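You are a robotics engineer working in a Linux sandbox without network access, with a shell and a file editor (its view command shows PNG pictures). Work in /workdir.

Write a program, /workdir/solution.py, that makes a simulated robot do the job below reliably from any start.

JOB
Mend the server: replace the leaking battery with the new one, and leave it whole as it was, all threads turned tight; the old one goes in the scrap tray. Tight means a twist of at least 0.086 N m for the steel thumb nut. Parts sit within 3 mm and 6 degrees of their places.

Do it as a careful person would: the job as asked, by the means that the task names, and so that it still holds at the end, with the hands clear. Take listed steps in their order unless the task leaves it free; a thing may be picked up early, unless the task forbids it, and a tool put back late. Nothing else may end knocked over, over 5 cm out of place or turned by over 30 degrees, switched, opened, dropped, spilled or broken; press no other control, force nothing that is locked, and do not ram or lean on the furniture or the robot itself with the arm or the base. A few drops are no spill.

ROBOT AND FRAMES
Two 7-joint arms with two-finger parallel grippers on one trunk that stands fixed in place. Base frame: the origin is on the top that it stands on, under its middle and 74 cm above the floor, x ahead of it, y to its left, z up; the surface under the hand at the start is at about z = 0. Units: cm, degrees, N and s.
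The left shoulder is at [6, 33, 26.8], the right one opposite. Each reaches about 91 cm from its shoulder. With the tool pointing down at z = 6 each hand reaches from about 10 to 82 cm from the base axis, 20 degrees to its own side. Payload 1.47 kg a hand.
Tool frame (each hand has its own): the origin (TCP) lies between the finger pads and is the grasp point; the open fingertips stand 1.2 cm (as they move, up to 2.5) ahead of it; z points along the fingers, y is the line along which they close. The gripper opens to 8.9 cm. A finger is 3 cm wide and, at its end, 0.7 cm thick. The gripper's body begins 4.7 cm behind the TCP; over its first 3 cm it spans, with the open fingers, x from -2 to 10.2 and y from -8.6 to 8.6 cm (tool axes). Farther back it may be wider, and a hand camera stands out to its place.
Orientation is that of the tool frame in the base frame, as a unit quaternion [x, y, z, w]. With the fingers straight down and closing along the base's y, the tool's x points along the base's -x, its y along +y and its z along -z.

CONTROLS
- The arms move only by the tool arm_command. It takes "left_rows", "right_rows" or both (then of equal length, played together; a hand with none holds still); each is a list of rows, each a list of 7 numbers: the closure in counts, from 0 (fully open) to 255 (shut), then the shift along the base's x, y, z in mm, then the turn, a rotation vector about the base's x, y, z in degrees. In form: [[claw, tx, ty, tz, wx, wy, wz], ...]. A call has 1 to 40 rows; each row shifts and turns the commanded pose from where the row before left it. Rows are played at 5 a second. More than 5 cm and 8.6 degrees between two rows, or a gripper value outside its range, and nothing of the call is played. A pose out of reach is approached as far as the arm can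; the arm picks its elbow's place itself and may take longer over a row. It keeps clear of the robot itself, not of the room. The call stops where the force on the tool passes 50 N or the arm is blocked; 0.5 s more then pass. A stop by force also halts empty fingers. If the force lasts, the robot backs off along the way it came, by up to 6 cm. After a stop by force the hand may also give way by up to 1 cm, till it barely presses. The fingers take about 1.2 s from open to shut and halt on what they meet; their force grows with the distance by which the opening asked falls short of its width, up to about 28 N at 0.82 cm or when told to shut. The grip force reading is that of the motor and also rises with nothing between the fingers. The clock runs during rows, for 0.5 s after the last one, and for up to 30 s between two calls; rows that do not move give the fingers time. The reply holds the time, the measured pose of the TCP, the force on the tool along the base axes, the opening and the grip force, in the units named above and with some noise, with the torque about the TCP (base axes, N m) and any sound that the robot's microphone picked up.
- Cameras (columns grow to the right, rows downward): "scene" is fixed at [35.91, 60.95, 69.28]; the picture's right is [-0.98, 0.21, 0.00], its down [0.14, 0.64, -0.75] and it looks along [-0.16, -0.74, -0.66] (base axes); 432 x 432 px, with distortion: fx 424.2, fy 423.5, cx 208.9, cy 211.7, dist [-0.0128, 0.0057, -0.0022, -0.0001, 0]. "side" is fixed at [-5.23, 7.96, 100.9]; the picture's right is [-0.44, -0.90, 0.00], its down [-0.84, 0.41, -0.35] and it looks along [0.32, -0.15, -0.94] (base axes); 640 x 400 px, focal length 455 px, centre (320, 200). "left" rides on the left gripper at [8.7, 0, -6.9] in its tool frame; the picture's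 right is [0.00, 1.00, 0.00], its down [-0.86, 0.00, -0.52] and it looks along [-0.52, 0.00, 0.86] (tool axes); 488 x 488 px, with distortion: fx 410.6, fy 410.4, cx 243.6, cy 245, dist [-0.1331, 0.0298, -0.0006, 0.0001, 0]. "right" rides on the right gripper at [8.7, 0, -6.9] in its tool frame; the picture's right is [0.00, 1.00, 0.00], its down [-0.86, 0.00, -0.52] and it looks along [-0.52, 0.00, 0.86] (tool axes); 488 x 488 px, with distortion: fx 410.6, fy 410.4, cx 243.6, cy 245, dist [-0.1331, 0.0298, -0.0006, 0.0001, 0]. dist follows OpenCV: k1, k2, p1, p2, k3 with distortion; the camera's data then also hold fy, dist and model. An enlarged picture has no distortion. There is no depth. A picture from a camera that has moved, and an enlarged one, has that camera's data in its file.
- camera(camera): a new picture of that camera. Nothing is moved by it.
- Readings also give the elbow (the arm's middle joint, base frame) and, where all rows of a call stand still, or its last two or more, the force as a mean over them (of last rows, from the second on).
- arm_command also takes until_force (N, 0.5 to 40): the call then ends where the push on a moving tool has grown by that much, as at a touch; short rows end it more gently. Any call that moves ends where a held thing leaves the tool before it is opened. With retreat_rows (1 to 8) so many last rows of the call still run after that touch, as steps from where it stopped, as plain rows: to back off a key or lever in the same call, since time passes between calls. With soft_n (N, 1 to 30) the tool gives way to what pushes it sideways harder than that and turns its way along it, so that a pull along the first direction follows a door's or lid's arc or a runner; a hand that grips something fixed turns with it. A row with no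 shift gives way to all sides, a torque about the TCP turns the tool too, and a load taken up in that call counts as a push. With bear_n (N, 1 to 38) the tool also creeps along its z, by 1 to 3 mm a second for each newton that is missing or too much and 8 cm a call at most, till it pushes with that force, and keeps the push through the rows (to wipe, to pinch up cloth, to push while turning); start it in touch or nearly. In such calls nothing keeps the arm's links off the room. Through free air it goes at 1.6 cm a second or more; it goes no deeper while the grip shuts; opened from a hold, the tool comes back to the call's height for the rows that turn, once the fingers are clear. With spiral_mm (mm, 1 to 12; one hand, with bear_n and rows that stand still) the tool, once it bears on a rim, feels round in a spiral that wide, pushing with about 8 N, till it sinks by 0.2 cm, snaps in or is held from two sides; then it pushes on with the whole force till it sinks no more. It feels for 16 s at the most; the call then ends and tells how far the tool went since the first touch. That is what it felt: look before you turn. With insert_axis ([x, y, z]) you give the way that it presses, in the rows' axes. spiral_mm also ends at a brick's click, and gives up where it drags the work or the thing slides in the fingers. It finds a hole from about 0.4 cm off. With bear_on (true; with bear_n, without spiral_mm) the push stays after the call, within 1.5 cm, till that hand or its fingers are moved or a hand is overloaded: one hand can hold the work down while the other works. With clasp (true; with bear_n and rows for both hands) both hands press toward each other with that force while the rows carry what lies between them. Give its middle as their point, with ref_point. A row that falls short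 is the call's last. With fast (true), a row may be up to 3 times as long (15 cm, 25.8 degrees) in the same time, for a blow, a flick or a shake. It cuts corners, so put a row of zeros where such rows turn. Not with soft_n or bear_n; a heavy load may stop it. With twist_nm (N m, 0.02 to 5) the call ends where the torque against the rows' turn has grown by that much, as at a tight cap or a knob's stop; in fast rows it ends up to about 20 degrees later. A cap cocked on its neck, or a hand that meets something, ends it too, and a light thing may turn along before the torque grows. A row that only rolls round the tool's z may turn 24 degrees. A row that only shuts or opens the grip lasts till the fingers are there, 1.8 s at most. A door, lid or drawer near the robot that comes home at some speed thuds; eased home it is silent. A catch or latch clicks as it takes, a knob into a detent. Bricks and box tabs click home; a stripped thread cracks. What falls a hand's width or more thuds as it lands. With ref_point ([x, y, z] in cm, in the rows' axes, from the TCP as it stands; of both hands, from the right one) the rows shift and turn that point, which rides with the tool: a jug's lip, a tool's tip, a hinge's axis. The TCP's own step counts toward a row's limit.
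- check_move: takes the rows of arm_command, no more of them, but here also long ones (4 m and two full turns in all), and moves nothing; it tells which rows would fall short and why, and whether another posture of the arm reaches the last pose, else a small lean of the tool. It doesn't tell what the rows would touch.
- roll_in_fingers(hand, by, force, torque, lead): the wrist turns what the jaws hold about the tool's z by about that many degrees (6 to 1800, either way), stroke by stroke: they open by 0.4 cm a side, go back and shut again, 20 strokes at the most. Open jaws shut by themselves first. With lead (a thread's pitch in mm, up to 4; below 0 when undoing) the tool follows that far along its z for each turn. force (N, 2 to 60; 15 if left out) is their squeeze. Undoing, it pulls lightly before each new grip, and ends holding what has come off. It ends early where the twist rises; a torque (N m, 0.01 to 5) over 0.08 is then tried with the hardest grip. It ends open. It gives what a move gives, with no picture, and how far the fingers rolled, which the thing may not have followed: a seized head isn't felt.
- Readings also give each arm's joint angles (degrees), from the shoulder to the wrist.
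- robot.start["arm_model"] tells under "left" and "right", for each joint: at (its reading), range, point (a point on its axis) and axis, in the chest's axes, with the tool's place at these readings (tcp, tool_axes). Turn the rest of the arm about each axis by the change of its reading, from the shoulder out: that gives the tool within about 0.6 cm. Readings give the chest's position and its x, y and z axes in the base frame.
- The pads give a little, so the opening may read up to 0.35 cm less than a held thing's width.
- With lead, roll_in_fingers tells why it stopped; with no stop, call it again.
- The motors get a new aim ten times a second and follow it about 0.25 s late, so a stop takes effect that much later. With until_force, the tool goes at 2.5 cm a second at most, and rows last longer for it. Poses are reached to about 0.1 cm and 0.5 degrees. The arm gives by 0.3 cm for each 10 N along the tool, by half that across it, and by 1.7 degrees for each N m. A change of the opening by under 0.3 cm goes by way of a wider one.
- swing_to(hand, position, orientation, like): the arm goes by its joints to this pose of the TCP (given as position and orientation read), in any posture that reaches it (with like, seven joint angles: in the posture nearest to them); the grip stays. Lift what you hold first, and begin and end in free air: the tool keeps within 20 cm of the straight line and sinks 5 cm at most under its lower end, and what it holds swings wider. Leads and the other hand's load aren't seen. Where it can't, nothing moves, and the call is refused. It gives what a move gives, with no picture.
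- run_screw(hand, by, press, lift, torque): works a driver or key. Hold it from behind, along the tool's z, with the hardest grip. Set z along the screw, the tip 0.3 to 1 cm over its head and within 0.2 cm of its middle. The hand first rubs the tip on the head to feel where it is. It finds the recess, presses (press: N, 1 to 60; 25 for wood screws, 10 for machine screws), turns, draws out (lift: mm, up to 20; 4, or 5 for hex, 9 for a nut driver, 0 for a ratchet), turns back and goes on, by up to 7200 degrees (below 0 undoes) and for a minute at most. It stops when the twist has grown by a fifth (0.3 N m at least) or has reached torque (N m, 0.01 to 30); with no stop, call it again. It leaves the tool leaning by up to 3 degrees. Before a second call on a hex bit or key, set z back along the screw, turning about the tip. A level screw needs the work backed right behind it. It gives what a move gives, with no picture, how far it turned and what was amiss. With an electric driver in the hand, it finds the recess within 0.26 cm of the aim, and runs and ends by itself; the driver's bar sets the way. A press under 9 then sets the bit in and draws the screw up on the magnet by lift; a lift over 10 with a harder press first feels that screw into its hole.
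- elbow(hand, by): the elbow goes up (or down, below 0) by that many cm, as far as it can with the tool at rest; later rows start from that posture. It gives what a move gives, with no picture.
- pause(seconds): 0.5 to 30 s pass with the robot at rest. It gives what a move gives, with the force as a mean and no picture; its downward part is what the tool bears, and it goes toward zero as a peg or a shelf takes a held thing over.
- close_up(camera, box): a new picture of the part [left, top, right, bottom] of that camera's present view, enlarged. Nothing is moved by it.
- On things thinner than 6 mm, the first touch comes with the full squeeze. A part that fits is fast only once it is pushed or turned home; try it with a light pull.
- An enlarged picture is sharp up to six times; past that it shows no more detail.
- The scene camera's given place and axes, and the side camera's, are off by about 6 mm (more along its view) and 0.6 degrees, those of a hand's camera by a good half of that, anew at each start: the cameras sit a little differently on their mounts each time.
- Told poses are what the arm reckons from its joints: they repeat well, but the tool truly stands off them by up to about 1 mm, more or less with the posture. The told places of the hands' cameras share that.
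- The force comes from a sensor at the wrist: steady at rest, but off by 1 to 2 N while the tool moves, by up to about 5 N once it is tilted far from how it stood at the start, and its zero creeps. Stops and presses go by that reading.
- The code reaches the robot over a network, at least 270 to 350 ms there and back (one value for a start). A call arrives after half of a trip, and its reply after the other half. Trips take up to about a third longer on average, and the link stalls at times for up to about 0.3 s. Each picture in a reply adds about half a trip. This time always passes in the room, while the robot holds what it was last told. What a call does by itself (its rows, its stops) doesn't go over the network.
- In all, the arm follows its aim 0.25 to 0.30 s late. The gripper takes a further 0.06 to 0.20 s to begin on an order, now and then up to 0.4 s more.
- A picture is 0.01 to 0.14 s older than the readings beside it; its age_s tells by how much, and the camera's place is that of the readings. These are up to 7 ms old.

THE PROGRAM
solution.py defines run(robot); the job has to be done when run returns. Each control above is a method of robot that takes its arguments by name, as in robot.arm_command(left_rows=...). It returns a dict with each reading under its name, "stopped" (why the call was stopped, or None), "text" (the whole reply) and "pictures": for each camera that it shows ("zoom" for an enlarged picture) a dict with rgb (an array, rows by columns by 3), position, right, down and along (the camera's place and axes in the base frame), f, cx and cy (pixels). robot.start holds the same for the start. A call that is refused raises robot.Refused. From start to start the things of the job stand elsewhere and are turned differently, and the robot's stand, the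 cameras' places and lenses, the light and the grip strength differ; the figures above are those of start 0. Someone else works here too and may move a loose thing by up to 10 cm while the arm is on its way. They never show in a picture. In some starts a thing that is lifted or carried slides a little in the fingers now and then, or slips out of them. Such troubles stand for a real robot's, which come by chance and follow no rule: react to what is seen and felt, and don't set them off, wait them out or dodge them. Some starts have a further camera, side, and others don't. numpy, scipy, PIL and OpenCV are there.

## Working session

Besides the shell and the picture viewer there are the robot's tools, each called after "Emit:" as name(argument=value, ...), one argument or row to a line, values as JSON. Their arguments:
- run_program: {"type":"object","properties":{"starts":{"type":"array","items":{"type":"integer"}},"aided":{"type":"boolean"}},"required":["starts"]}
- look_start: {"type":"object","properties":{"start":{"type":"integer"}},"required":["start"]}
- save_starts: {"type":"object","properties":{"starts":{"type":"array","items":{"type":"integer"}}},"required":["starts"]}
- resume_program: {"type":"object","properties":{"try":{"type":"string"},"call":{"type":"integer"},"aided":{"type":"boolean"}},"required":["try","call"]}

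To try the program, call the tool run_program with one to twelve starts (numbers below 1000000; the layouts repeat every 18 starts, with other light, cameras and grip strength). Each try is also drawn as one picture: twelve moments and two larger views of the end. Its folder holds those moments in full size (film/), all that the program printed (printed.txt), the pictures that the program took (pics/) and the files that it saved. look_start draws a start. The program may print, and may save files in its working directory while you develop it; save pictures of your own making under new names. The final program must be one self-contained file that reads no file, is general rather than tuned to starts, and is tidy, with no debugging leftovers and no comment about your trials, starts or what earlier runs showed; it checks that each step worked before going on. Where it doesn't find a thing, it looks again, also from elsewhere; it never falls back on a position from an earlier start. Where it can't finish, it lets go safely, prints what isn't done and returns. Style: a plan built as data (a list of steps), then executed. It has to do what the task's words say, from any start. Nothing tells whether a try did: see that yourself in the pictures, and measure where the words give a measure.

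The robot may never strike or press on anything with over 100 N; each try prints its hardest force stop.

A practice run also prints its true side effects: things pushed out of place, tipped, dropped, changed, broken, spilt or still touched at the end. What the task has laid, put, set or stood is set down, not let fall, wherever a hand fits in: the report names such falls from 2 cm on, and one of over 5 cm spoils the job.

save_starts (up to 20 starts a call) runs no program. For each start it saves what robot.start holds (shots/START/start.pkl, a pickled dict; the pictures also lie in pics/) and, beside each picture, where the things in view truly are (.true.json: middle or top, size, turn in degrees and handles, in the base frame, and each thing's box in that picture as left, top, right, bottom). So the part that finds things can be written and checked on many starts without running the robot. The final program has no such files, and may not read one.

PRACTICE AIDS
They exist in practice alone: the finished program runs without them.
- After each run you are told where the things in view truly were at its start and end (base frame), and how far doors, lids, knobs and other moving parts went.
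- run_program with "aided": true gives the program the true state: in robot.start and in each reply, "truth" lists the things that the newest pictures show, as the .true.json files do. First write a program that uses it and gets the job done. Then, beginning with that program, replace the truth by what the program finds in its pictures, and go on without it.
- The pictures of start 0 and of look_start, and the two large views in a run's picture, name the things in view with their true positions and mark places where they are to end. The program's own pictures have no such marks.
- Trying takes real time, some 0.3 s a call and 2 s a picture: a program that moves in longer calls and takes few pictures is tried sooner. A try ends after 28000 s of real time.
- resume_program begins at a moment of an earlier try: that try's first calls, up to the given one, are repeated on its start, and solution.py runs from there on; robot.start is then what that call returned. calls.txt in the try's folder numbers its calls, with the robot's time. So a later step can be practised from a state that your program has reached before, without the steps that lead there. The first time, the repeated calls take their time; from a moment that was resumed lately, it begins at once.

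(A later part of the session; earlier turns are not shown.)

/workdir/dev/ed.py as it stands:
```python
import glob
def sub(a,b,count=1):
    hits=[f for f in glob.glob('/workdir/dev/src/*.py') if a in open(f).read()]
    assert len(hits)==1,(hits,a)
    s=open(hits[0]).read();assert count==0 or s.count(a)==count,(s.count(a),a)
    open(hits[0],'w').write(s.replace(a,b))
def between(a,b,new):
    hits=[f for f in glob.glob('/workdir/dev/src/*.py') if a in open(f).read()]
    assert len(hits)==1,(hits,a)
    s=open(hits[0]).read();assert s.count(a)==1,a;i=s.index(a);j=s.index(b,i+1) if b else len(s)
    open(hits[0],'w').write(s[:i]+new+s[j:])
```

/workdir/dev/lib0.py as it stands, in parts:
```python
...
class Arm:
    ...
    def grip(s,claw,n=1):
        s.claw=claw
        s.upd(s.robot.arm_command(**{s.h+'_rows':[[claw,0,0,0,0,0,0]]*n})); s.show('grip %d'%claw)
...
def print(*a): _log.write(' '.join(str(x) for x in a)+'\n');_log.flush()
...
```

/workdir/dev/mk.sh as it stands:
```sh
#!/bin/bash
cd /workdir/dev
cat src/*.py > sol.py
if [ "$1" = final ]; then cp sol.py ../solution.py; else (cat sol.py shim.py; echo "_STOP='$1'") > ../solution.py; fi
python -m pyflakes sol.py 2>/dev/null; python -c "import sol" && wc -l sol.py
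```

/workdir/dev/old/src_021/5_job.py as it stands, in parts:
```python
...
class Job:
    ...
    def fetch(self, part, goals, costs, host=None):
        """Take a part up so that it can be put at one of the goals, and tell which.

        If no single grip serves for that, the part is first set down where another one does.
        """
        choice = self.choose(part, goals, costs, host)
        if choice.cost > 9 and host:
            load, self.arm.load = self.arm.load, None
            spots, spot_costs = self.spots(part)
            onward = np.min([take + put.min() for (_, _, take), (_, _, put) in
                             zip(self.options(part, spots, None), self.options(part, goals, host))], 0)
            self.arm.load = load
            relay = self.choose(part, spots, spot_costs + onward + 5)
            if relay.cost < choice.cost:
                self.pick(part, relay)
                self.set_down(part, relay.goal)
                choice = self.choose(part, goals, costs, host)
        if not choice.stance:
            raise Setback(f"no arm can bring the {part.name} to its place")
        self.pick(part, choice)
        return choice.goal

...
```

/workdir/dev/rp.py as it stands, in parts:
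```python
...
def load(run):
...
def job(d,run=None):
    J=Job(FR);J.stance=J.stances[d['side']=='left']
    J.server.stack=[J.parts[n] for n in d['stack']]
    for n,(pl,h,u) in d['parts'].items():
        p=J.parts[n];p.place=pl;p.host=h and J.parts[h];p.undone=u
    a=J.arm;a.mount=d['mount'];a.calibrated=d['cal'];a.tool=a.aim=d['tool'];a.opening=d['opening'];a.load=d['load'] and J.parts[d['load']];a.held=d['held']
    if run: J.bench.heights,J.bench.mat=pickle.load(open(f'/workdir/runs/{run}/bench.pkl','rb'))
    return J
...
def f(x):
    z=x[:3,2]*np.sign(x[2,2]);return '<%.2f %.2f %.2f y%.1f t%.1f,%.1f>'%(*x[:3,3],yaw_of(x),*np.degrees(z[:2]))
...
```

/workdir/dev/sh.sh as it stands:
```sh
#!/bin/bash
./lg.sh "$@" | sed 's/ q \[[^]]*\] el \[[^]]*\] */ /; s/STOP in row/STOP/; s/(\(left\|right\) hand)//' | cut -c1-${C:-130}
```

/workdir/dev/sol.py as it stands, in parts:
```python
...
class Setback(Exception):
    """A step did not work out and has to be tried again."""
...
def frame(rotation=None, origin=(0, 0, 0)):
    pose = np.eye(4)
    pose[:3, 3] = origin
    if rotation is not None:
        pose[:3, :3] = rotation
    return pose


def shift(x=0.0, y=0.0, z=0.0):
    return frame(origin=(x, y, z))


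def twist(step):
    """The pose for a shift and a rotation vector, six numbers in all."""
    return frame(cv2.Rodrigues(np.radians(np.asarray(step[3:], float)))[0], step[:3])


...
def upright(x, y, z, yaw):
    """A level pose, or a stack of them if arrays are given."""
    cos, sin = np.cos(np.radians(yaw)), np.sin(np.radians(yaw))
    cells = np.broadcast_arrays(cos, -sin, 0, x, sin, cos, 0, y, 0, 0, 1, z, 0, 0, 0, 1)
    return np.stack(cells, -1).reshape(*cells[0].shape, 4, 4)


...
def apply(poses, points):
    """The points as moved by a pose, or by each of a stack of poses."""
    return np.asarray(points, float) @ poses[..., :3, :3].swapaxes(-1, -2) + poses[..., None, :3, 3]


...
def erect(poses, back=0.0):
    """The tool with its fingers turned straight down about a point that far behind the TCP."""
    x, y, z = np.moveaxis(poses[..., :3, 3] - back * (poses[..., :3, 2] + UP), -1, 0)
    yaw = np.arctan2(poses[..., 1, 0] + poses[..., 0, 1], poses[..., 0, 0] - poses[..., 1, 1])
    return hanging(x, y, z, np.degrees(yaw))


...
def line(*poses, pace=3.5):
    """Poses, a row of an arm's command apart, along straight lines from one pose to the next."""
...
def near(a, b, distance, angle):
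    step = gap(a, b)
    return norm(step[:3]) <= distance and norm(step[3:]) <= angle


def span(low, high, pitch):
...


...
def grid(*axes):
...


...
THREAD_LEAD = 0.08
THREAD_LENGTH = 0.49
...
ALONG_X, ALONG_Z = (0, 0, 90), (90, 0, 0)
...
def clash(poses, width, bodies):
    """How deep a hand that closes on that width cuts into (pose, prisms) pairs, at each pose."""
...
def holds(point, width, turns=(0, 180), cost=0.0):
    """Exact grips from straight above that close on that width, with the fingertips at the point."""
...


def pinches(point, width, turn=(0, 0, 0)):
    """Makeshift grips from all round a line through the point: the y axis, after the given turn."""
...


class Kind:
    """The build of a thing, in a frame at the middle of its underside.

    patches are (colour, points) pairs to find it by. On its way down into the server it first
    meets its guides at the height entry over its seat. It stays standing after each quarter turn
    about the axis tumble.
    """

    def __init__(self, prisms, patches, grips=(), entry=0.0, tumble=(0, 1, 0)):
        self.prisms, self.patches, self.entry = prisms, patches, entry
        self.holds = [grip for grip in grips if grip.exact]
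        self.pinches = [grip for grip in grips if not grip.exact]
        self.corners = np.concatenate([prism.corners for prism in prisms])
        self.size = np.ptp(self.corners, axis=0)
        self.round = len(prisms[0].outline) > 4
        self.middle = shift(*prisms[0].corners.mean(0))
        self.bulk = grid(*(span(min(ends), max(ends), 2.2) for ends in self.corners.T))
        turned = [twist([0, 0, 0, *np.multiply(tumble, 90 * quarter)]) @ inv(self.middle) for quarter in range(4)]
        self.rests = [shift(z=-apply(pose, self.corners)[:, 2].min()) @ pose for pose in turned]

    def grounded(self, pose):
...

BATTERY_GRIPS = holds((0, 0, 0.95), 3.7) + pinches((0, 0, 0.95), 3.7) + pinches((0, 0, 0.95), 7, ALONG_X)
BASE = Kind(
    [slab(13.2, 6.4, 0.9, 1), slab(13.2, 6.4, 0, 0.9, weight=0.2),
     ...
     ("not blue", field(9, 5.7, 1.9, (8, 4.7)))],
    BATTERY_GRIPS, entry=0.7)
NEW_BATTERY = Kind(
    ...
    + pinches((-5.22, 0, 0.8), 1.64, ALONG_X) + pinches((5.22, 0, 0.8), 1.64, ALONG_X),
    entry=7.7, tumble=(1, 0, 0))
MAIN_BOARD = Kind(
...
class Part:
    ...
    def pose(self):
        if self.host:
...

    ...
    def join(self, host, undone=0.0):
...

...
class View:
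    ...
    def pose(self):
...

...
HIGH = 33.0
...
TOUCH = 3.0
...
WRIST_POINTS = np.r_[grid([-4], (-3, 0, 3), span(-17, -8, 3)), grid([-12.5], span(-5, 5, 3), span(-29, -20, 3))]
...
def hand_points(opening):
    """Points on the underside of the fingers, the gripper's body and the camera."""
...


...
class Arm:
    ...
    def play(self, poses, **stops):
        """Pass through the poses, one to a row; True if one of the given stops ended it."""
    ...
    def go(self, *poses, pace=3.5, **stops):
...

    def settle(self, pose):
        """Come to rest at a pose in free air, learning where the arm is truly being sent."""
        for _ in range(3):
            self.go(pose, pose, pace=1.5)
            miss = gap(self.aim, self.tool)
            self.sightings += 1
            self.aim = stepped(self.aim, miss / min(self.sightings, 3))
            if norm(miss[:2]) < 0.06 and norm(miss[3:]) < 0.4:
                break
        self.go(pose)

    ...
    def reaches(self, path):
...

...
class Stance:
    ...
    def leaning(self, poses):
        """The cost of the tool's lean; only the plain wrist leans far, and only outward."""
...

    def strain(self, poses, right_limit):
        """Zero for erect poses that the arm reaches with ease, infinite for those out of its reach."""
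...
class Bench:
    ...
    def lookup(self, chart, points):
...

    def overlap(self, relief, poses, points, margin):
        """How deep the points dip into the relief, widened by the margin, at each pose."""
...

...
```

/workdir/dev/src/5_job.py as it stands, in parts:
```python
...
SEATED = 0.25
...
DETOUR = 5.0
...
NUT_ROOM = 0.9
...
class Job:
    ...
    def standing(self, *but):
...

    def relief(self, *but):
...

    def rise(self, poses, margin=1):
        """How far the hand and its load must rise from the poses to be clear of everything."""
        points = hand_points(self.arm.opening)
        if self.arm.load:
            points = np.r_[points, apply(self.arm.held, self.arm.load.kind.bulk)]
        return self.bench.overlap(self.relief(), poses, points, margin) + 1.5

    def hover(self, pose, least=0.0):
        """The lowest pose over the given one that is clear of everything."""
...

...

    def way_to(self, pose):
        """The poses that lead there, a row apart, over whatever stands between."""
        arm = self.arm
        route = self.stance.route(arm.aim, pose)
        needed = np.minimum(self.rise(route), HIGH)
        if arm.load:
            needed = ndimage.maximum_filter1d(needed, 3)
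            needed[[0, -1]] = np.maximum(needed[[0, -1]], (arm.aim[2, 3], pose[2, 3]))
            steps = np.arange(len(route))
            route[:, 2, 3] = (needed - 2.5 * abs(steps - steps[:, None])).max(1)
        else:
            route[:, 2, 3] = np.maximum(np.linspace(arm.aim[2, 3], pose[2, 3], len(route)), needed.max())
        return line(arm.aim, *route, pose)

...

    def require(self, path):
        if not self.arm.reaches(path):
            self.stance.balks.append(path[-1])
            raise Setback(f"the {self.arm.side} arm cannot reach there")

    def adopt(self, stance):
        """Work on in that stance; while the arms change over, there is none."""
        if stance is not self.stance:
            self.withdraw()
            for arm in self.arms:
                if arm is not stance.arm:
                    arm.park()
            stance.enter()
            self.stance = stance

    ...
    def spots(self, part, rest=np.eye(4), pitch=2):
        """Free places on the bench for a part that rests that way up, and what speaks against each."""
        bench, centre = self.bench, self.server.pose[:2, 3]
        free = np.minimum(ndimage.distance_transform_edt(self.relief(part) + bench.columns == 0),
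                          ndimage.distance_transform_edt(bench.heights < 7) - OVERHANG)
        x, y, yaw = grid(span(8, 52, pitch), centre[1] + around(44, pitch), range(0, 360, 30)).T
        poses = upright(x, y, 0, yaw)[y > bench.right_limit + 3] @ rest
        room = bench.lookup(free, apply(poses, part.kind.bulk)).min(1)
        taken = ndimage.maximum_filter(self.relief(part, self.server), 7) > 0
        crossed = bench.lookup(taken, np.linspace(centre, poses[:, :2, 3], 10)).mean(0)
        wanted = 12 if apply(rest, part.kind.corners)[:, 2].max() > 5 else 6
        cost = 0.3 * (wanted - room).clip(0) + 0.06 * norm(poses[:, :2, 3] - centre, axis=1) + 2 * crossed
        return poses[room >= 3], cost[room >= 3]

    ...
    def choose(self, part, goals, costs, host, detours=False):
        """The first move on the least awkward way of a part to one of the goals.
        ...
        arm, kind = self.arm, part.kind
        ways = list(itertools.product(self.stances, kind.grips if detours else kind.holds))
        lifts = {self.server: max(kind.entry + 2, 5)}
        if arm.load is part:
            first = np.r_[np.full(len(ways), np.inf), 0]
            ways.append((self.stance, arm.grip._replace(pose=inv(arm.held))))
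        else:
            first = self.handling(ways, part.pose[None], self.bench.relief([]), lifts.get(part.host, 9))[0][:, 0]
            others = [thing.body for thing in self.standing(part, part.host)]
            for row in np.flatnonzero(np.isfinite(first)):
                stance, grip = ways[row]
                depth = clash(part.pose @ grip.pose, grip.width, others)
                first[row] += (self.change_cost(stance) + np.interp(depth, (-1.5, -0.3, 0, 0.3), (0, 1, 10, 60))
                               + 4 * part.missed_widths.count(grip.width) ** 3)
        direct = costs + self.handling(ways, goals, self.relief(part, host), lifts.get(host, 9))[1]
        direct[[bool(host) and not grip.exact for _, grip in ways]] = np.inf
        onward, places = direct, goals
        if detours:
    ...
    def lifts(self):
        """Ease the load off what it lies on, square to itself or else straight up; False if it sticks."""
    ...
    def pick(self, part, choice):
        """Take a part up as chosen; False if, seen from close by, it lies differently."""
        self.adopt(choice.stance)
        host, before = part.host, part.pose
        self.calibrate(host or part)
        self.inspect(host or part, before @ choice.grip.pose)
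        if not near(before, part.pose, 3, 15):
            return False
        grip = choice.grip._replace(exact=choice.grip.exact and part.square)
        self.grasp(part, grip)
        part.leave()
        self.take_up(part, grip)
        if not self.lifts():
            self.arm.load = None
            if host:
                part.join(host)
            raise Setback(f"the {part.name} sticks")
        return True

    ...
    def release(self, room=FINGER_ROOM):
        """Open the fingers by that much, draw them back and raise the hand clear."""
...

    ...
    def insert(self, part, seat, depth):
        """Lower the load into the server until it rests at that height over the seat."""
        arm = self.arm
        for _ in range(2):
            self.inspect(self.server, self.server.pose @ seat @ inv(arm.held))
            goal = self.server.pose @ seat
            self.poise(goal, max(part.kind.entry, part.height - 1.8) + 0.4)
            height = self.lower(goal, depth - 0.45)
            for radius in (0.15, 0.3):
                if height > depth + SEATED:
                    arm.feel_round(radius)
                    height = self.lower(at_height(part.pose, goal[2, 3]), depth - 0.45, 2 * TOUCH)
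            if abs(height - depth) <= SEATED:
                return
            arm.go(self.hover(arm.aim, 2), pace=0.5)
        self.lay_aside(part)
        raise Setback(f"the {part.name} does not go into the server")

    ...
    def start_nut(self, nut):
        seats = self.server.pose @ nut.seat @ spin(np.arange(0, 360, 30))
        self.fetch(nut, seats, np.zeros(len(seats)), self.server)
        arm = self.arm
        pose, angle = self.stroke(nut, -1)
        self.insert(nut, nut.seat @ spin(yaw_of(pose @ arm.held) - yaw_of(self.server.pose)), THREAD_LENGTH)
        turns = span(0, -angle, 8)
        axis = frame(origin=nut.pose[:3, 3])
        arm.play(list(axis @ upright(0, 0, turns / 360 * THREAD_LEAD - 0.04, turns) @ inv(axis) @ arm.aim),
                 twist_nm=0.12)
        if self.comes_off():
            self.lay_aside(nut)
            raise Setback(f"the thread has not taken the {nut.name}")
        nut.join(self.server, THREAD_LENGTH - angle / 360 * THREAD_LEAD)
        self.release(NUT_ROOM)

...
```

```bash
cd /workdir/dev; python - <<'E'
from ed import *
sub("""BATTERY_GRIPS = holds((0, 0, 0.95), 3.7) + pinches((0, 0, 0.95), 3.7) + pinches((0, 0, 0.95), 7, ALONG_X)
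""","""BATTERY_GRIPS = (holds((0, 0, 0.95), 3.7) + pinches((0, 0, 0.95), 3.7)
                 + pinches((0, 0, 0.95), 7, ALONG_X) + pinches((0, 0, 0.95), 1.9, ALONG_Z))
""")
# hosted parts: only proper holds
sub("""            others = [thing.body for thing in self.standing(part, part.host)]
""","""            first[[bool(part.host) and not grip.exact for _, grip in ways]] = np.inf
            others = [thing.body for thing in self.standing(part, part.host)]
""")
# guarded settle
sub("""            self.go(pose, pose, pace=1.5)
            miss""","""            if self.go(pose, pose, pace=0.5, until_force=3 * TOUCH):
                raise Setback(f"the {self.side} hand met something")
            miss""")
# travel by alternative heights
between("    def way_to(self, pose):","    def require(",'''    def way_to(self, pose, floor=0):
        """The poses that lead there, a row apart, over that height and whatever stands between."""
        arm = self.arm
        route = self.stance.route(arm.aim, pose)
        needed = np.clip(self.rise(route), floor, HIGH)
        if arm.load:
            needed = ndimage.maximum_filter1d(needed, 3)
            needed[[0, -1]] = np.maximum(needed[[0, -1]], (arm.aim[2, 3], pose[2, 3]))
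            steps = np.arange(len(route))
            route[:, 2, 3] = (needed - 2.5 * abs(steps - steps[:, None])).max(1)
        else:
            route[:, 2, 3] = np.maximum(np.linspace(arm.aim[2, 3], pose[2, 3], len(route)), needed.max())
        return line(arm.aim, *route, pose)

    def travel(self, pose):
        """Go there by the lowest way that the arm can take."""
        ways = [self.way_to(pose, floor) for floor in (0, 12, 22)]
        self.arm.play(self.require(*ways))

''')
between("    def require(","    def adopt(",'''    def require(self, *paths):
        """The first of the paths that the arm can follow."""
        for path in filter(self.arm.reaches, paths):
            return path
        self.stance.balks.append(paths[0][-1])
        raise Setback(f"the {self.arm.side} arm cannot reach there")

''')
# re-choose after a close look
sub("""        if not near(before, part.pose, 3, 15):
            return False""","""        if not near(before, part.pose, *((3, 15) if choice.cost < DETOUR else (0.5, 5))):
            return False""")
# tall parts away from the server
sub("""        room = bench.lookup(free, apply(poses, part.kind.bulk)).min(1)
""","""        points = apply(poses, part.kind.bulk)
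        room, from_server = bench.lookup(free, points).min(1), norm(points[..., :2] - centre, axis=2)
""")
sub("""        wanted = 12 if apply(rest, part.kind.corners)[:, 2].max() > 5 else 6
        cost = 0.3 * (wanted - room).clip(0) + 0.06 * norm(poses[:, :2, 3] - centre, axis=1) + 2 * crossed
""","""        tall = apply(rest, part.kind.corners)[:, 2].max() > 5
        cost = (0.3 * (6 + 6 * tall - room).clip(0) + 0.5 * tall * (13 - from_server.min(1)).clip(0)
                + 0.06 * from_server.mean(1) + 2 * crossed)
""")
# starting a nut
sub("""        turns = span(0, -angle, 8)
        axis = frame(origin=nut.pose[:3, 3])
        arm.play(list(axis @ upright(0, 0, turns / 360 * THREAD_LEAD - 0.04, turns) @ inv(axis) @ arm.aim),
                 twist_nm=0.12)
""","""        turns, axis = span(0, -angle, 8), frame(origin=nut.pose[:3, 3])
        path = list(axis @ upright(0, 0, turns / 360 * THREAD_LEAD - 0.04, turns) @ inv(axis) @ arm.aim)
        while len(path) > 2 and not arm.reaches(path):
            del path[-2:]
        arm.play(path, twist_nm=0.12)
""")
sub("nut.join(self.server, THREAD_LENGTH - angle / 360 * THREAD_LEAD)","nut.join(self.server, THREAD_LENGTH + turns[len(path) - 1] / 360 * THREAD_LEAD)")
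# recover: never drag a load that is fast
sub("""        if self.arm.load:
            self.arm.go(self.hover(self.arm.aim), pace=1)
        elif self.stance:
            self.release(NUT_ROOM)
""","""        load = self.arm.load
        if load and not self.lifts():
            load.lost = True
        if self.stance and (not load or load.lost):
            self.release(NUT_ROOM)
""")
E
./mk.sh ""; cat > t25.py <<'E'
from rp import *
r='027_start22';D=load(r);J=job(D[362],r)
p=J.parts['leaking battery'];print(f(p.pose),J.bench.right_limit)
x, yaw = grid((0, -1, 1), range(0, 360, 30)).T
places = upright(x, 0, 0.3, yaw);t=time.time()
c=J.choose(p,J.tray.pose@places,0.2 * abs(x) + 0.3 * (yaw % 180 > 0), J.tray,True)
print(c.cost,c.stance.arm.side,c.stance.flip,c.grip.width,f(p.pose@c.grip.pose),f(c.goal),time.time()-t)
E
python t25.py; W=200 ./sh.sh 027_start31 496 512 'sightings|colour_share|truth'
```

```text
1973 sol.py
<36.57 -30.01 1.89 y-157.3 t-22.1,52.9> -69.0
85.7697007670397 right 0 1.9 <37.29 -30.74 4.04 y22.7 t26.5,11.0> <44.48 -61.32 3.44 y-120.0 t-28.6,-49.6> 3.7138376235961914
  #496 t867 l 9 {uf: 3.0} <40.82 16.28 11.32 y124.5 T179.8> w 2.16 F [-0.9,-0.4,-0.2] Tz 0.0 STOP 6 : the force on the tool change
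 = lower <40.83 16.21 7.82 y124.3 t0.0,-0.1> 0.04 -> 0.71 
  #497 t875 l 39 {tw: 0.12} <40.83 16.27 11.27 y-175.3 T179.8> w 2.16 F [-0.6,-0.2,-0.7] Tz 0.0 
  #498 t878 l 9 {uf: 2.5} <40.84 16.28 12.00 y-175.4 T179.8> w 2.16 F [-0.1,-0.4,-0.4] Tz -0.01 
 = choose left nut -> 0.73 leftN G2.1E <34.00 24.91 0.00 y90.0 t0.0,0.0> True (1.1s)
 > set_down left nut <34.00 24.91 0.00 y90.0 t0.0,0.0>
 > poise <34.00 24.91 0.00 y90.0 t0.0,0.0> 2.20
  #500 t888 l 38  <34.05 24.88 4.84 y89.9 T179.7> w 2.16 F [0.3,-0.4,-0.8] Tz 0.0 
 = HOLD left nut <-0.01 0.00 2.79 y0.0 T180.0> change [0. 0. 0. 0. 0. 0.] None
  #503 t890 l 2  <34.05 24.88 5.07 y89.8 T179.7> w 2.16 F [0.1,-0.6,-0.7] Tz 0.0 
  #504 t891 l 2  <34.04 24.88 5.06 y89.8 T179.7> w 2.16 F [0.2,-0.4,-0.5] Tz 0.0 
  #505 t892 l 1  <34.04 24.88 5.07 y89.8 T179.7> w 2.16 F [0.1,-0.2,-0.5] Tz -0.01 
  #506 t896 l 21 {uf: 3.0} <33.98 24.91 2.77 y90.3 T179.7> w 2.16 F [0.6,-0.3,0.0] Tz 0.0 STOP 17 : the force on the tool changed 
 = lower <34.00 24.91 0.00 y90.0 t0.0,0.0> -0.90 -> -0.02 
  #507 t898 l 1  <33.98 24.91 2.76 y90.3 T179.7> w 3.56 F [0.3,-0.3,-0.4] Tz 0.0 
  #508 t899 l 2  <33.94 24.92 5.23 y90.3 T179.8> w 3.56 F [0.1,-0.2,-0.3] Tz -0.01 
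!! SETBACK the thread has not taken the left nut
 > recover
  #509 t901 l 1  <33.95 24.91 5.22 y90.3 T179.7> w 4.49 F [0.0,-0.2,-0.2] Tz -0.01 
  #510 t902 l 2  <33.95 24.91 5.22 y90.3 T179.7> w 4.49 F [0.1,-0.1,-0.4] Tz -0.01 
 = choose left nut -> 0.50 leftN G2.1E <40.83 16.21 7.82 y-142.9 t0.0,-0.1> True 
 > adopt leftN
 > calibrate left nut
 > inspect left nut <34.00 24.91 2.82 y90.0 T180.0>
  #512 t905 l 5  <33.99 24.94 5.11 y89.8 T179.8> w 8.84 F [0.0,-0.2,-0.1] Tz 0.0 
```

```bash
cd /workdir/dev; grep -h "= lower.* 0.04 ->" ../runs/02[0-7]_*/log.txt | awk '{print $NF}' | sort | uniq -c | tr '\n' ' ' | tr -s ' '; cat >> t25.py <<'E'
T=(p.pose@c.grip.pose)[None];st=c.stance;rel=J.bench.relief([]);pts=hand_points(3.3);b=J.bench
print(st.leaning(T),st.strain(erect(T),-69),b.overlap(rel,T,pts,0),b.overlap(rel,T,pts,2),b.overlap(rel.clip(0,18),T,WRIST_POINTS,1),clash(T[0],1.9,[t.body for t in J.standing(p)]))
print(b.heights[15+50:15+28:-2,100-20:100-46:-2].astype(int))
E
python t25.py
```

```text
 1 -0.01 1 -0.02 1 -0.03 3 0.01 1 0.02 4 0.03 2 0.05 1 0.06 1 0.43 1 0.45 1 0.46 1 0.47 1 0.49 3 0.50 3 0.51 1 0.52 4 0.53 2 0.54 3 0.55 3 0.56 2 0.57 2 0.59 2 0.71 1 0.75 1 0.77 1 0.78 1 0.79 2 0.80 1 0.82 1 0.83 3 0.84 2 0.85 2 0.86 1 0.87 1 0.88 1 0.93 1 0.94 <36.57 -30.01 1.89 y-157.3 t-22.1,52.9> -69.0
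85.7697007670397 right 0 1.9 <37.29 -30.74 4.04 y22.7 t26.5,11.0> <44.48 -61.32 3.44 y-120.0 t-28.6,-49.6> 3.8682188987731934
[0.55] [0.] [25.15] [25.15] [-0.16] -2.923252700296328
[[28 28 28 28 28 28 28 28 28 18 28 28 28]
 [23 23 28 28 28 28 28 28 28 28 28 28 28]
 [14 14 18 23 23 23 28 28 28 23 23 28 28]
 [ 0  0  0  0 14 18 18 23 23 23 18 18 18]
 [ 0  0  0  0  0  0  0  0  0 18 14 14 14]
 [ 0  0  0  0  0  0  0  0  0  0  0  0  7]
 [ 0  0  0  0  0  0  0  0  0  0  0  0  2]
 [ 0  0  0  0  0  0  0  0  0  0  0  0  0]
 [ 0  0  0  0  0  0  0  0  0  0  0  0  0]
 [ 0  0  0  0  0  0  0  0  0  0  0  0  0]
 [ 0  0  0  0  0  0  0  0  0  0  0  0  0]]
```

```bash
cd /workdir/dev; grep -h "= lower.* -0.45 " ../runs/02[0-7]_*/log.txt | awk '{printf "%.2f\n", int($NF*20+100.5)/20-5}' | sort -n | uniq -c | tr '\n' ';' | tr -s ' '; echo; grep -h "= lower.* 0.04 6.00 ->" ../runs/02[0-7]_*/log.txt | awk '{print $NF}' | sort | uniq -c | tr '\n' ';' | tr -s ' '; echo; for r in ../runs/02[67]_*; do grep -h "= lower.* 0.04 \|thread has not" $r/log.txt | awk '{printf "%s ", $NF}'; echo -n "| "; done
```

```text
 1 -0.60; 5 -0.55; 7 -0.50; 1 -0.45; 1 -0.25; 1 -0.20; 1 -0.15; 8 -0.10; 27 -0.05; 47 0.00; 36 0.05; 8 0.10; 1 0.15; 2 0.20; 4 0.25; 2 0.30; 4 0.35; 12 0.40; 5 0.45; 5 0.50; 3 0.55; 1 0.65; 1 0.70; 1 0.85; 2 0.90; 2 1.00; 2 1.05; 1 1.15; 2 1.20; 1 1.35; 1 1.80; 2 2.30; 1 2.35; 1 2.40; 2 2.45; 1 2.50; 2 2.55; 2 2.60; 1 3.25; 1 4.05; 1 4.10; 2 4.35; 1 4.40; 1 4.45; 3 4.50; 2 4.55; 2 4.60; 3 4.70; 1 4.90; 1 6.65; 1 6.80; 1 6.95; 1 7.20; 5 7.40; 1 7.45; 2 7.65;
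 1 0.46; 3 0.48; 1 0.49; 4 0.50; 3 0.52; 2 0.53; 1 0.54; 2 0.55; 1 0.57; 1 0.59; 1 0.93;
0.04 0.04 0.94 0.93 0.55 0.54 | 0.86 0.52 0.59 | 0.04 | 0.77 0.50 0.87 0.52 | 0.82 0.50 0.51 | 0.47 0.43 | 0.85 0.46 0.84 0.53 | 0.04 0.04 0.04 0.55 0.53 | | 0.53 0.50 | 0.84 0.54 0.75 0.57 | 0.79 0.52 0.83 0.53 | | 0.84 0.50 0.85 0.50 | 0.51 0.78 0.55 | 0.04 0.71 nut 0.55 0.93 0.59 | 0.45 0.52 | 0.53 0.50 | 0.04 0.04 0.88 0.48 0.80 0.48 | | 0.04 0.86 0.48 0.56 | | 0.04 0.54 0.57 | 0.59 0.55 | 
```

```bash
cd /workdir/dev; grep -H "= lower.*> -0.45 .*-> -0.[2-9]" ../runs/02[0-7]_*/log.txt | cut -c9-22 | uniq -c | tr '\n' ' '; python - <<'E'
from ed import *
sub("if height > depth + SEATED:\n                    arm.feel","if height > depth + 0.7 * SEATED:\n                    arm.feel")
sub("""    about the axis tumble.""","""    about one of the axes in tumbles.""")
sub("entry=0.0, tumble=(0, 1, 0)):","entry=0.0, tumbles=\"y\"):")
sub("""        turned = [twist([0, 0, 0, *np.multiply(tumble, 90 * quarter)]) @ inv(self.middle) for quarter in range(4)]
        self.rests = [shift(z=-apply(pose, self.corners)[:, 2].min()) @ pose for pose in turned]
""","""        turns = [frame(Rotation.from_euler(axis, angle, degrees=True).as_matrix())
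                 for axis in tumbles for angle in (90, 180, 270)]
        self.rests = [shift(z=-apply(pose, self.corners)[:, 2].min()) @ pose
                      for pose in [np.eye(4), *turns] @ inv(self.middle)]
""")
sub("tumble=(1, 0, 0))","tumbles=\"x\")")
sub("BATTERY_GRIPS, entry=0.7)","BATTERY_GRIPS, entry=0.7, tumbles=\"xy\")",2)
E
./mk.sh ""; python t25.py | head -3
```

```text
      2 020_start19/lo      14 020_start30/lo 1975 sol.py
<36.57 -30.01 1.89 y-157.3 t-22.1,52.9> -69.0
49.13350513130413 right 1 1.9 <36.25 -31.18 3.94 y-157.3 t0.0,-0.0> <44.83 -62.63 1.81 y60.0 t49.6,-28.6> 6.088584899902344
[0.] [0.] [-1.49] [14.56] [-5.93] -0.7905635896300112
```

Emit:
run_program(
  starts=[22,68,71,58,76,55,56,59,61,62,65,69],
  aided=true,
)

```text
start 22: the program ran to its end; ended at 667 s after 375 calls; force stops 0; side effects: none; picture: runs/028_start22/film.png
truly, at the start (base frame, cm): server base middle [26.2, -25.9, 4.4], turned -73.0 degrees; new battery middle [9.4, -18.7, 1.0], turned 9.0 degrees; server cover middle [26.2, -25.9, 5.7], turned -73.0 degrees; steel thumb nut middle [24.6, -20.6, 8.5], turned -73.0 degrees; steel thumb nut middle [27.8, -31.2, 8.5], turned -73.0 degrees; scrap tray top [16.5, -48.8, 0.3], turned -6.0 degrees; server leaflet middle [52.1, -25.7, 13.3], turned -106.0 degrees; scrap tray middle [16.5, -48.8, 1.5], turned -6.0 degrees; box file middle [59.5, -75.0, 18.0], turned -90.0 degrees; coffee mug middle [42.1, 22.0, 4.8], turned 168.0 degrees
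truly, at the end (base frame, cm): server base middle [23.9, -15.1, 4.4], turned 98.0 degrees; new battery middle [9.4, -18.7, 1.0], turned 9.0 degrees; server cover middle [23.9, -15.1, 5.7], turned 98.0 degrees; steel thumb nut middle [34.0, -16.0, 0.7], turned -122.0 degrees; steel thumb nut middle [23.2, -9.7, 8.5], turned 98.0 degrees; scrap tray top [16.5, -48.8, 0.3], turned -6.0 degrees; server leaflet middle [52.1, -25.7, 13.3], turned -106.0 degrees; coffee mug middle [42.1, 22.0, 4.8], turned 168.0 degrees
Stopped: the fingers missed the right nut. Not done: unscrew the right nut and lay it aside; lay the cover aside; lay the drive board aside; lay the main board aside; lay the battery clamp aside; put the leaking battery in the scrap tray; put in the new battery; put back the battery clamp; put back the main board; put back the drive board; put back the cover; screw the left nut on tight; screw the right nut on tight; take the hands clear.
setbacks: ['#127 the left nut slipped out of the fingers', '#209 the server is not where it was', '#242 the fingers missed the right nut', '#258 the fingers missed the right nut', '#306 the fingers missed the right nut', '#321 the fingers missed the right nut', '#341 the fingers missed the right nut', '#356 the fingers missed the right nut', '#371 the fingers missed the right nut'] cpu 27 wall 677

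start 68: the program ran to its end; ended at 1400 s after 718 calls; force stops 0; side effects: none; picture: runs/028_start68/film.png
truly, at the start (base frame, cm): server base middle [24.8, 15.7, 4.4], turned -86.0 degrees; new battery middle [34.3, -1.2, 1.0], turned 92.0 degrees; main board middle [24.8, 15.7, 4.9], turned -86.0 degrees; server cover middle [24.8, 15.7, 5.7], turned -86.0 degrees; steel thumb nut middle [24.5, 21.2, 8.5], turned -86.0 degrees; steel thumb nut middle [25.2, 10.2, 8.5], turned -86.0 degrees; scrap tray top [24.1, -24.8, 0.3], turned -27.0 degrees; server leaflet middle [51.0, 1.6, 13.3], turned -92.0 degrees; coffee mug middle [47.1, 47.0, 4.8], turned 168.0 degrees; scrap tray middle [24.1, -24.8, 1.5], turned -27.0 degrees; pen pot middle [71.5, 48.0, 4.9], turned -90.0 degrees
truly, at the end (base frame, cm): server base middle [24.4, 16.0, 4.4], turned -93.0 degrees; new battery middle [24.4, 16.1, 2.0], turned -93.0 degrees; main board middle [24.4, 16.1, 4.9], turned -93.0 degrees; drive board middle [24.4, 16.1, 6.8], turned -93.0 degrees; server cover middle [24.5, 16.1, 5.7], turned -93.0 degrees; steel thumb nut middle [24.7, 21.5, 8.5], turned 123.0 degrees; steel thumb nut middle [24.1, 10.5, 8.5], turned 120.0 degrees; leaking battery middle [24.3, -24.9, 1.4], turned -26.0 degrees; scrap tray top [24.1, -24.8, 0.3], turned -27.0 degrees; server leaflet middle [51.0, 1.6, 13.3], turned -92.0 degrees; scrap tray middle [24.1, -24.8, 1.5], turned -27.0 degrees
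The server is mended.
setbacks: ['#450 the drive board is not where it was'] cpu 33 wall 1572

start 71: the program ran to its end; ended at 1896 s after 1023 calls; force stops 0; side effects: none; picture: runs/028_start71/film.png
truly, at the start (base frame, cm): server base middle [24.7, 24.0, 4.4], turned -63.0 degrees; new battery middle [30.0, 3.0, 1.0], turned 116.0 degrees; main board middle [24.7, 24.0, 4.9], turned -63.0 degrees; server cover middle [24.7, 24.0, 5.7], turned -63.0 degrees; steel thumb nut middle [22.1, 28.9, 8.5], turned -63.0 degrees; steel thumb nut middle [27.2, 19.1, 8.5], turned -63.0 degrees; scrap tray top [18.2, -14.8, 0.3], turned -36.0 degrees; server leaflet middle [61.4, 19.2, 13.3], turned -93.0 degrees; coffee mug middle [47.1, 57.0, 4.8], turned 168.0 degrees
truly, at the end (base frame, cm): server base middle [23.2, 26.0, 4.4], turned -78.0 degrees; new battery middle [23.3, 26.0, 2.0], turned -78.0 degrees; main board middle [23.2, 26.0, 4.9], turned -78.0 degrees; server cover middle [23.2, 26.1, 5.7], turned -77.0 degrees; steel thumb nut middle [22.0, 31.4, 8.5], turned 18.0 degrees; steel thumb nut middle [24.4, 20.6, 8.5], turned -38.0 degrees; leaking battery middle [18.3, -15.1, 1.4], turned 144.0 degrees; scrap tray top [18.2, -14.8, 0.3], turned -36.0 degrees; scrap tray middle [18.2, -14.8, 1.5], turned -36.0 degrees; server leaflet middle [61.4, 19.2, 13.3], turned -93.0 degrees
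The server is mended.
setbacks: ['#417 the main board slipped out of the fingers', '#646 the right nut slipped out of the fingers', '#696 the right nut slipped out of the fingers', '#754 the left arm did not get there', '#807 the right nut slipped out of the fingers', '#930 the server is not where it was'] cpu 139 wall 2058

start 58: the program ran to its end; ended at 1461 s after 751 calls; force stops 0; side effects: none; picture: runs/028_start58/film.png
truly, at the start (base frame, cm): server base middle [26.2, -25.9, 4.4], turned -73.0 degrees; new battery middle [9.4, -18.7, 1.0], turned 9.0 degrees; server cover middle [26.2, -25.9, 5.7], turned -73.0 degrees; steel thumb nut middle [24.6, -20.6, 8.5], turned -73.0 degrees; steel thumb nut middle [27.8, -31.2, 8.5], turned -73.0 degrees; scrap tray top [16.5, -48.8, 0.3], turned -6.0 degrees; box file middle [59.5, -75.0, 18.0], turned -90.0 degrees; server leaflet middle [52.1, -25.7, 13.3], turned -106.0 degrees; scrap tray middle [16.5, -48.8, 1.5], turned -6.0 degrees; coffee mug middle [42.1, 22.0, 4.8], turned 168.0 degrees; pen pot middle [66.5, 23.0, 4.9], turned -90.0 degrees
truly, at the end (base frame, cm): server base middle [26.4, -25.9, 4.4], turned -74.0 degrees; new battery middle [26.4, -26.0, 2.0], turned -74.0 degrees; server cover middle [26.3, -26.0, 5.7], turned -74.0 degrees; steel thumb nut middle [24.9, -20.7, 8.5], turned 141.0 degrees; steel thumb nut middle [27.8, -31.2, 8.5], turned -79.0 degrees; leaking battery middle [17.5, -50.0, 1.4], turned 1.0 degrees; scrap tray top [16.5, -48.8, 0.3], turned -6.0 degrees; server leaflet middle [52.1, -25.7, 13.3], turned -106.0 degrees
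The server is mended.
setbacks: ['#324 the leaking battery slipped out of the fingers', '#385 the right arm cannot reach there'] cpu 66 wall 1623

start 76: the program ran to its end; ended at 373 s after 206 calls; force stops 8, the hardest at 77 N; side effects: pc cover is still touched; pc nut0 is still touched; picture: runs/028_start76/film.png
truly, at the start (base frame, cm): server base middle [26.2, -25.9, 4.4], turned -73.0 degrees; new battery middle [9.4, -18.7, 1.0], turned 9.0 degrees; server cover middle [26.2, -25.9, 5.7], turned -73.0 degrees; steel thumb nut middle [24.6, -20.6, 8.5], turned -73.0 degrees; steel thumb nut middle [27.8, -31.2, 8.5], turned -73.0 degrees; server leaflet middle [52.1, -25.7, 13.3], turned -106.0 degrees; coffee mug middle [42.1, 22.0, 4.8], turned 168.0 degrees; box file middle [59.5, -75.0, 18.0], turned -90.0 degrees; scrap tray middle [16.5, -48.8, 1.5], turned -6.0 degrees; pen pot middle [66.5, 23.0, 4.9], turned -90.0 degrees
truly, at the end (base frame, cm): server base middle [30.0, -20.9, 4.4], turned -2.0 degrees; new battery middle [9.4, -18.7, 1.0], turned 9.0 degrees; server cover middle [30.0, -20.9, 5.7], turned -2.0 degrees; steel thumb nut middle [36.0, -17.6, 8.5], turned 12.0 degrees; steel thumb nut middle [35.5, -21.1, 8.5], turned -2.0 degrees; scrap tray top [16.5, -48.8, 0.3], turned -6.0 degrees; server leaflet middle [52.1, -25.7, 13.3], turned -106.0 degrees; scrap tray middle [16.5, -48.8, 1.5], turned -6.0 degrees; coffee mug middle [42.1, 22.0, 4.8], turned 168.0 degrees
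Could not clear up: the left arm did not get there.
Stopped: the left arm did not get there. Not done: unscrew the left nut and lay it aside; unscrew the right nut and lay it aside; lay the cover aside; lay the drive board aside; lay the main board aside; lay the battery clamp aside; put the leaking battery in the scrap tray; put in the new battery; put back the battery clamp; put back the main board; put back the drive board; put back the cover; screw the left nut on tight; screw the right nut on tight; take the hands clear.
setbacks: ['#127 the left nut slipped out of the fingers', '#186 the left arm did not get there', '#189 the left arm did not get there', '#192 the left arm did not get there', '#195 the left arm did not get there', '#198 the left arm did not get there', '#201 the left arm did not get there', '#204 the left arm did not get there', '#206 the left arm did not get there'] cpu 33 wall 526

start 55: the program ran to its end; ended at 1144 s after 612 calls; force stops 0; side effects: none; picture: runs/028_start55/film.png
truly, at the start (base frame, cm): server base middle [30.1, 20.5, 4.4], turned -127.0 degrees; new battery middle [18.3, 11.0, 1.0], turned -60.0 degrees; main board middle [30.1, 20.5, 4.9], turned -127.0 degrees; server cover middle [30.1, 20.5, 5.7], turned -127.0 degrees; steel thumb nut middle [33.4, 24.9, 8.5], turned -127.0 degrees; steel thumb nut middle [26.8, 16.1, 8.5], turned -127.0 degrees; scrap tray top [16.5, -12.4, 0.3], turned 36.0 degrees; coffee mug middle [47.1, 57.0, 4.8], turned 168.0 degrees; server leaflet middle [54.8, 25.2, 13.3], turned -89.0 degrees; scrap tray middle [16.5, -12.4, 1.5], turned 36.0 degrees
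truly, at the end (base frame, cm): server base middle [29.6, 20.4, 4.4], turned -125.0 degrees; new battery middle [29.6, 20.4, 2.0], turned -125.0 degrees; main board middle [29.6, 20.5, 4.9], turned -125.0 degrees; server cover middle [29.7, 20.4, 5.7], turned -125.0 degrees; steel thumb nut middle [32.8, 24.9, 8.5], turned 88.0 degrees; steel thumb nut middle [26.4, 16.0, 8.5], turned 75.0 degrees; leaking battery middle [16.3, -12.2, 1.4], turned 36.0 degrees; scrap tray top [16.5, -12.4, 0.3], turned 36.0 degrees; server leaflet middle [54.8, 25.2, 13.3], turned -89.0 degrees; scrap tray middle [16.5, -12.4, 1.5], turned 36.0 degrees
The server is mended.
setbacks: [] cpu 21 wall 1345

start 56: the program ran to its end; ended at 1466 s after 764 calls; force stops 0; side effects: none; picture: runs/028_start56/film.png
truly, at the start (base frame, cm): server base middle [17.4, 11.0, 4.4], turned -142.0 degrees; new battery middle [30.2, 9.7, 1.0], turned -100.0 degrees; main board middle [17.4, 11.0, 4.9], turned -142.0 degrees; server cover middle [17.4, 11.0, 5.7], turned -142.0 degrees; steel thumb nut middle [21.8, 14.4, 8.5], turned -142.0 degrees; steel thumb nut middle [13.1, 7.6, 8.5], turned -142.0 degrees; scrap tray top [21.4, -26.1, 0.3], turned 31.0 degrees; server leaflet middle [56.4, -4.8, 13.3], turned -83.0 degrees; coffee mug middle [47.0, 47.0, 4.8], turned 168.0 degrees; scrap tray middle [21.4, -26.1, 1.5], turned 31.0 degrees
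truly, at the end (base frame, cm): server base middle [18.0, 11.4, 4.4], turned -140.0 degrees; new battery middle [18.1, 11.4, 2.0], turned -139.0 degrees; main board middle [18.0, 11.4, 4.9], turned -139.0 degrees; server cover middle [18.0, 11.4, 5.7], turned -139.0 degrees; steel thumb nut middle [22.2, 14.9, 8.5], turned 71.0 degrees; steel thumb nut middle [13.8, 7.8, 8.5], turned 66.0 degrees; leaking battery middle [22.4, -25.4, 1.4], turned -149.0 degrees; scrap tray top [21.4, -26.1, 0.3], turned 31.0 degrees; server leaflet middle [56.4, -4.8, 13.3], turned -83.0 degrees
The server is mended.
setbacks: ['#291 the battery clamp slipped out of the fingers', '#402 the new battery slipped out of the fingers'] cpu 42 wall 1666

start 59: the program ran to its end; ended at 1403 s after 755 calls; force stops 0; side effects: none; picture: runs/028_start59/film.png
truly, at the start (base frame, cm): server base middle [11.3, 13.3, 4.4], turned -120.0 degrees; new battery middle [16.1, -8.8, 1.0], turned -55.0 degrees; main board middle [11.3, 13.3, 4.9], turned -120.0 degrees; server cover middle [11.3, 13.3, 5.7], turned -120.0 degrees; steel thumb nut middle [14.0, 18.0, 8.5], turned -120.0 degrees; steel thumb nut middle [8.5, 8.5, 8.5], turned -120.0 degrees; scrap tray top [29.5, 15.3, 0.3], turned 135.0 degrees; coffee mug middle [47.1, 52.0, 4.8], turned 168.0 degrees; server leaflet middle [60.9, 3.2, 13.3], turned -89.0 degrees; scrap tray middle [29.5, 15.3, 1.5], turned 135.0 degrees; pen pot middle [71.5, 53.0, 4.9], turned -90.0 degrees
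truly, at the end (base frame, cm): server base middle [11.4, 13.1, 4.4], turned -119.0 degrees; new battery middle [11.4, 13.1, 2.0], turned -119.0 degrees; main board middle [11.4, 13.1, 4.9], turned -119.0 degrees; server cover middle [11.4, 13.1, 5.7], turned -119.0 degrees; steel thumb nut middle [14.0, 17.9, 8.5], turned 129.0 degrees; steel thumb nut middle [8.7, 8.3, 8.5], turned -100.0 degrees; leaking battery middle [29.6, 15.5, 1.4], turned -46.0 degrees; scrap tray top [29.5, 15.3, 0.3], turned 135.0 degrees; server leaflet middle [60.9, 3.2, 13.3], turned -89.0 degrees; scrap tray middle [29.5, 15.3, 1.5], turned 135.0 degrees
The server is mended.
setbacks: [] cpu 25 wall 1641

start 61: the program ran to its end; ended at 1328 s after 727 calls; force stops 0; side effects: none; picture: runs/028_start61/film.png
truly, at the start (base frame, cm): server base middle [27.2, 17.0, 4.4], turned -143.0 degrees; new battery middle [24.7, -2.7, 1.0], turned -42.0 degrees; main board middle [27.2, 17.0, 4.9], turned -143.0 degrees; server cover middle [27.2, 17.0, 5.7], turned -143.0 degrees; steel thumb nut middle [31.5, 20.4, 8.5], turned -143.0 degrees; steel thumb nut middle [22.8, 13.7, 8.5], turned -143.0 degrees; leaking battery middle [27.2, 17.0, 2.0], turned -143.0 degrees; scrap tray top [16.6, -15.8, 0.3], turned 10.0 degrees; server leaflet middle [51.9, 13.0, 13.3], turned -76.0 degrees; coffee mug middle [47.1, 52.0, 4.8], turned 168.0 degrees; scrap tray middle [16.6, -15.8, 1.5], turned 10.0 degrees
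truly, at the end (base frame, cm): server base middle [27.8, 18.0, 4.4], turned -148.0 degrees; new battery middle [27.9, 18.0, 2.0], turned -148.0 degrees; server cover middle [27.8, 18.0, 5.7], turned -149.0 degrees; steel thumb nut middle [32.5, 20.9, 8.5], turned 166.0 degrees; steel thumb nut middle [23.1, 15.1, 8.5], turned 66.0 degrees; leaking battery middle [16.9, -15.9, 1.4], turned 9.0 degrees; scrap tray top [16.6, -15.8, 0.3], turned 10.0 degrees; server leaflet middle [51.9, 13.0, 13.3], turned -76.0 degrees; scrap tray middle [16.6, -15.8, 1.5], turned 10.0 degrees
The server is mended.
setbacks: ['#374 the main board slipped out of the fingers', '#528 the left nut slipped out of the fingers'] cpu 40 wall 1514

start 62: the program ran to its end; ended at 1276 s after 665 calls; force stops 0; side effects: none; picture: runs/028_start62/film.png
truly, at the start (base frame, cm): server base middle [16.7, -7.3, 4.4], turned -168.0 degrees; new battery middle [31.2, -13.4, 1.0], turned 166.0 degrees; main board middle [16.7, -7.3, 4.9], turned -168.0 degrees; server cover middle [16.7, -7.3, 5.7], turned -168.0 degrees; steel thumb nut middle [22.1, -6.2, 8.5], turned -168.0 degrees; steel thumb nut middle [11.3, -8.5, 8.5], turned -168.0 degrees; leaking battery middle [16.7, -7.3, 2.0], turned -168.0 degrees; scrap tray top [28.8, -24.2, 0.3], turned -15.0 degrees; server leaflet middle [52.9, -15.5, 13.3], turned -76.0 degrees; scrap tray middle [28.8, -24.2, 1.5], turned -15.0 degrees; box file middle [64.5, -70.0, 18.0], turned -90.0 degrees
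truly, at the end (base frame, cm): server base middle [16.2, -7.6, 4.4], turned -167.0 degrees; new battery middle [16.2, -7.6, 2.0], turned -167.0 degrees; battery clamp middle [16.1, -7.6, 2.4], turned -168.0 degrees; main board middle [16.2, -7.6, 4.9], turned -167.0 degrees; server cover middle [16.1, -7.6, 5.7], turned -167.0 degrees; steel thumb nut middle [21.5, -6.4, 8.5], turned 133.0 degrees; steel thumb nut middle [10.8, -8.8, 8.5], turned -148.0 degrees; leaking battery middle [28.9, -24.1, 1.4], turned 164.0 degrees; scrap tray top [28.8, -24.2, 0.3], turned -15.0 degrees; server leaflet middle [52.9, -15.5, 13.3], turned -76.0 degrees; scrap tray middle [28.8, -24.2, 1.5], turned -15.0 degrees
The server is mended.
setbacks: [] cpu 25 wall 1445

start 65: the program ran to its end; ended at 1401 s after 774 calls; force stops 0; side effects: none; picture: runs/028_start65/film.png
truly, at the start (base frame, cm): server base middle [21.6, -36.3, 4.4], turned -95.0 degrees; new battery middle [9.9, -50.8, 1.0], turned 177.0 degrees; main board middle [21.6, -36.3, 4.9], turned -95.0 degrees; server cover middle [21.6, -36.3, 5.7], turned -95.0 degrees; steel thumb nut middle [22.1, -30.8, 8.5], turned -95.0 degrees; steel thumb nut middle [21.0, -41.8, 8.5], turned -95.0 degrees; scrap tray top [28.7, -56.6, 0.3], turned 9.0 degrees; coffee mug middle [47.0, 7.0, 4.8], turned 168.0 degrees; pen pot middle [71.5, 8.0, 4.9], turned -90.0 degrees
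truly, at the end (base frame, cm): server base middle [21.4, -36.0, 4.4], turned -96.0 degrees; new battery middle [21.3, -35.9, 2.0], turned -96.0 degrees; main board middle [21.4, -35.9, 4.9], turned -96.0 degrees; server cover middle [21.4, -35.9, 5.7], turned -96.0 degrees; steel thumb nut middle [22.0, -30.5, 8.5], turned 61.0 degrees; steel thumb nut middle [20.8, -41.4, 8.5], turned 98.0 degrees; leaking battery middle [28.5, -56.9, 1.4], turned -171.0 degrees; scrap tray top [28.7, -56.6, 0.3], turned 9.0 degrees; coffee mug middle [47.0, 7.0, 4.8], turned 168.0 degrees
The server is mended.
setbacks: ['#544 the right arm cannot reach there', '#571 the thread has not taken the left nut'] cpu 26 wall 1640

start 69: the program ran to its end; ended at 1279 s after 684 calls; force stops 0; side effects: none; picture: runs/028_start69/film.png
truly, at the start (base frame, cm): server base middle [22.8, -21.6, 4.4], turned -78.0 degrees; new battery middle [21.1, -37.0, 1.0], turned -17.0 degrees; server cover middle [22.8, -21.6, 5.7], turned -78.0 degrees; steel thumb nut middle [21.6, -16.2, 8.5], turned -78.0 degrees; steel thumb nut middle [24.0, -26.9, 8.5], turned -78.0 degrees; scrap tray top [14.9, -51.8, 0.3], turned -28.0 degrees; server leaflet middle [48.4, -19.3, 13.3], turned -102.0 degrees; coffee mug middle [47.1, 17.0, 4.8], turned 168.0 degrees; pen pot middle [71.5, 18.0, 4.9], turned -90.0 degrees; scrap tray middle [14.9, -51.8, 1.5], turned -28.0 degrees; box file middle [64.5, -80.0, 18.0], turned -90.0 degrees
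truly, at the end (base frame, cm): server base middle [22.7, -21.2, 4.4], turned -77.0 degrees; new battery middle [22.7, -21.2, 2.0], turned -77.0 degrees; server cover middle [22.6, -21.2, 5.7], turned -77.0 degrees; steel thumb nut middle [21.4, -15.8, 8.5], turned 134.0 degrees; steel thumb nut middle [23.9, -26.6, 8.5], turned 125.0 degrees; leaking battery middle [15.1, -51.8, 1.4], turned 152.0 degrees; scrap tray top [14.9, -51.8, 0.3], turned -28.0 degrees; coffee mug middle [47.1, 17.0, 4.8], turned 168.0 degrees; server leaflet middle [48.4, -19.3, 13.3], turned -102.0 degrees
The server is mended.
setbacks: [] cpu 25 wall 1406
```

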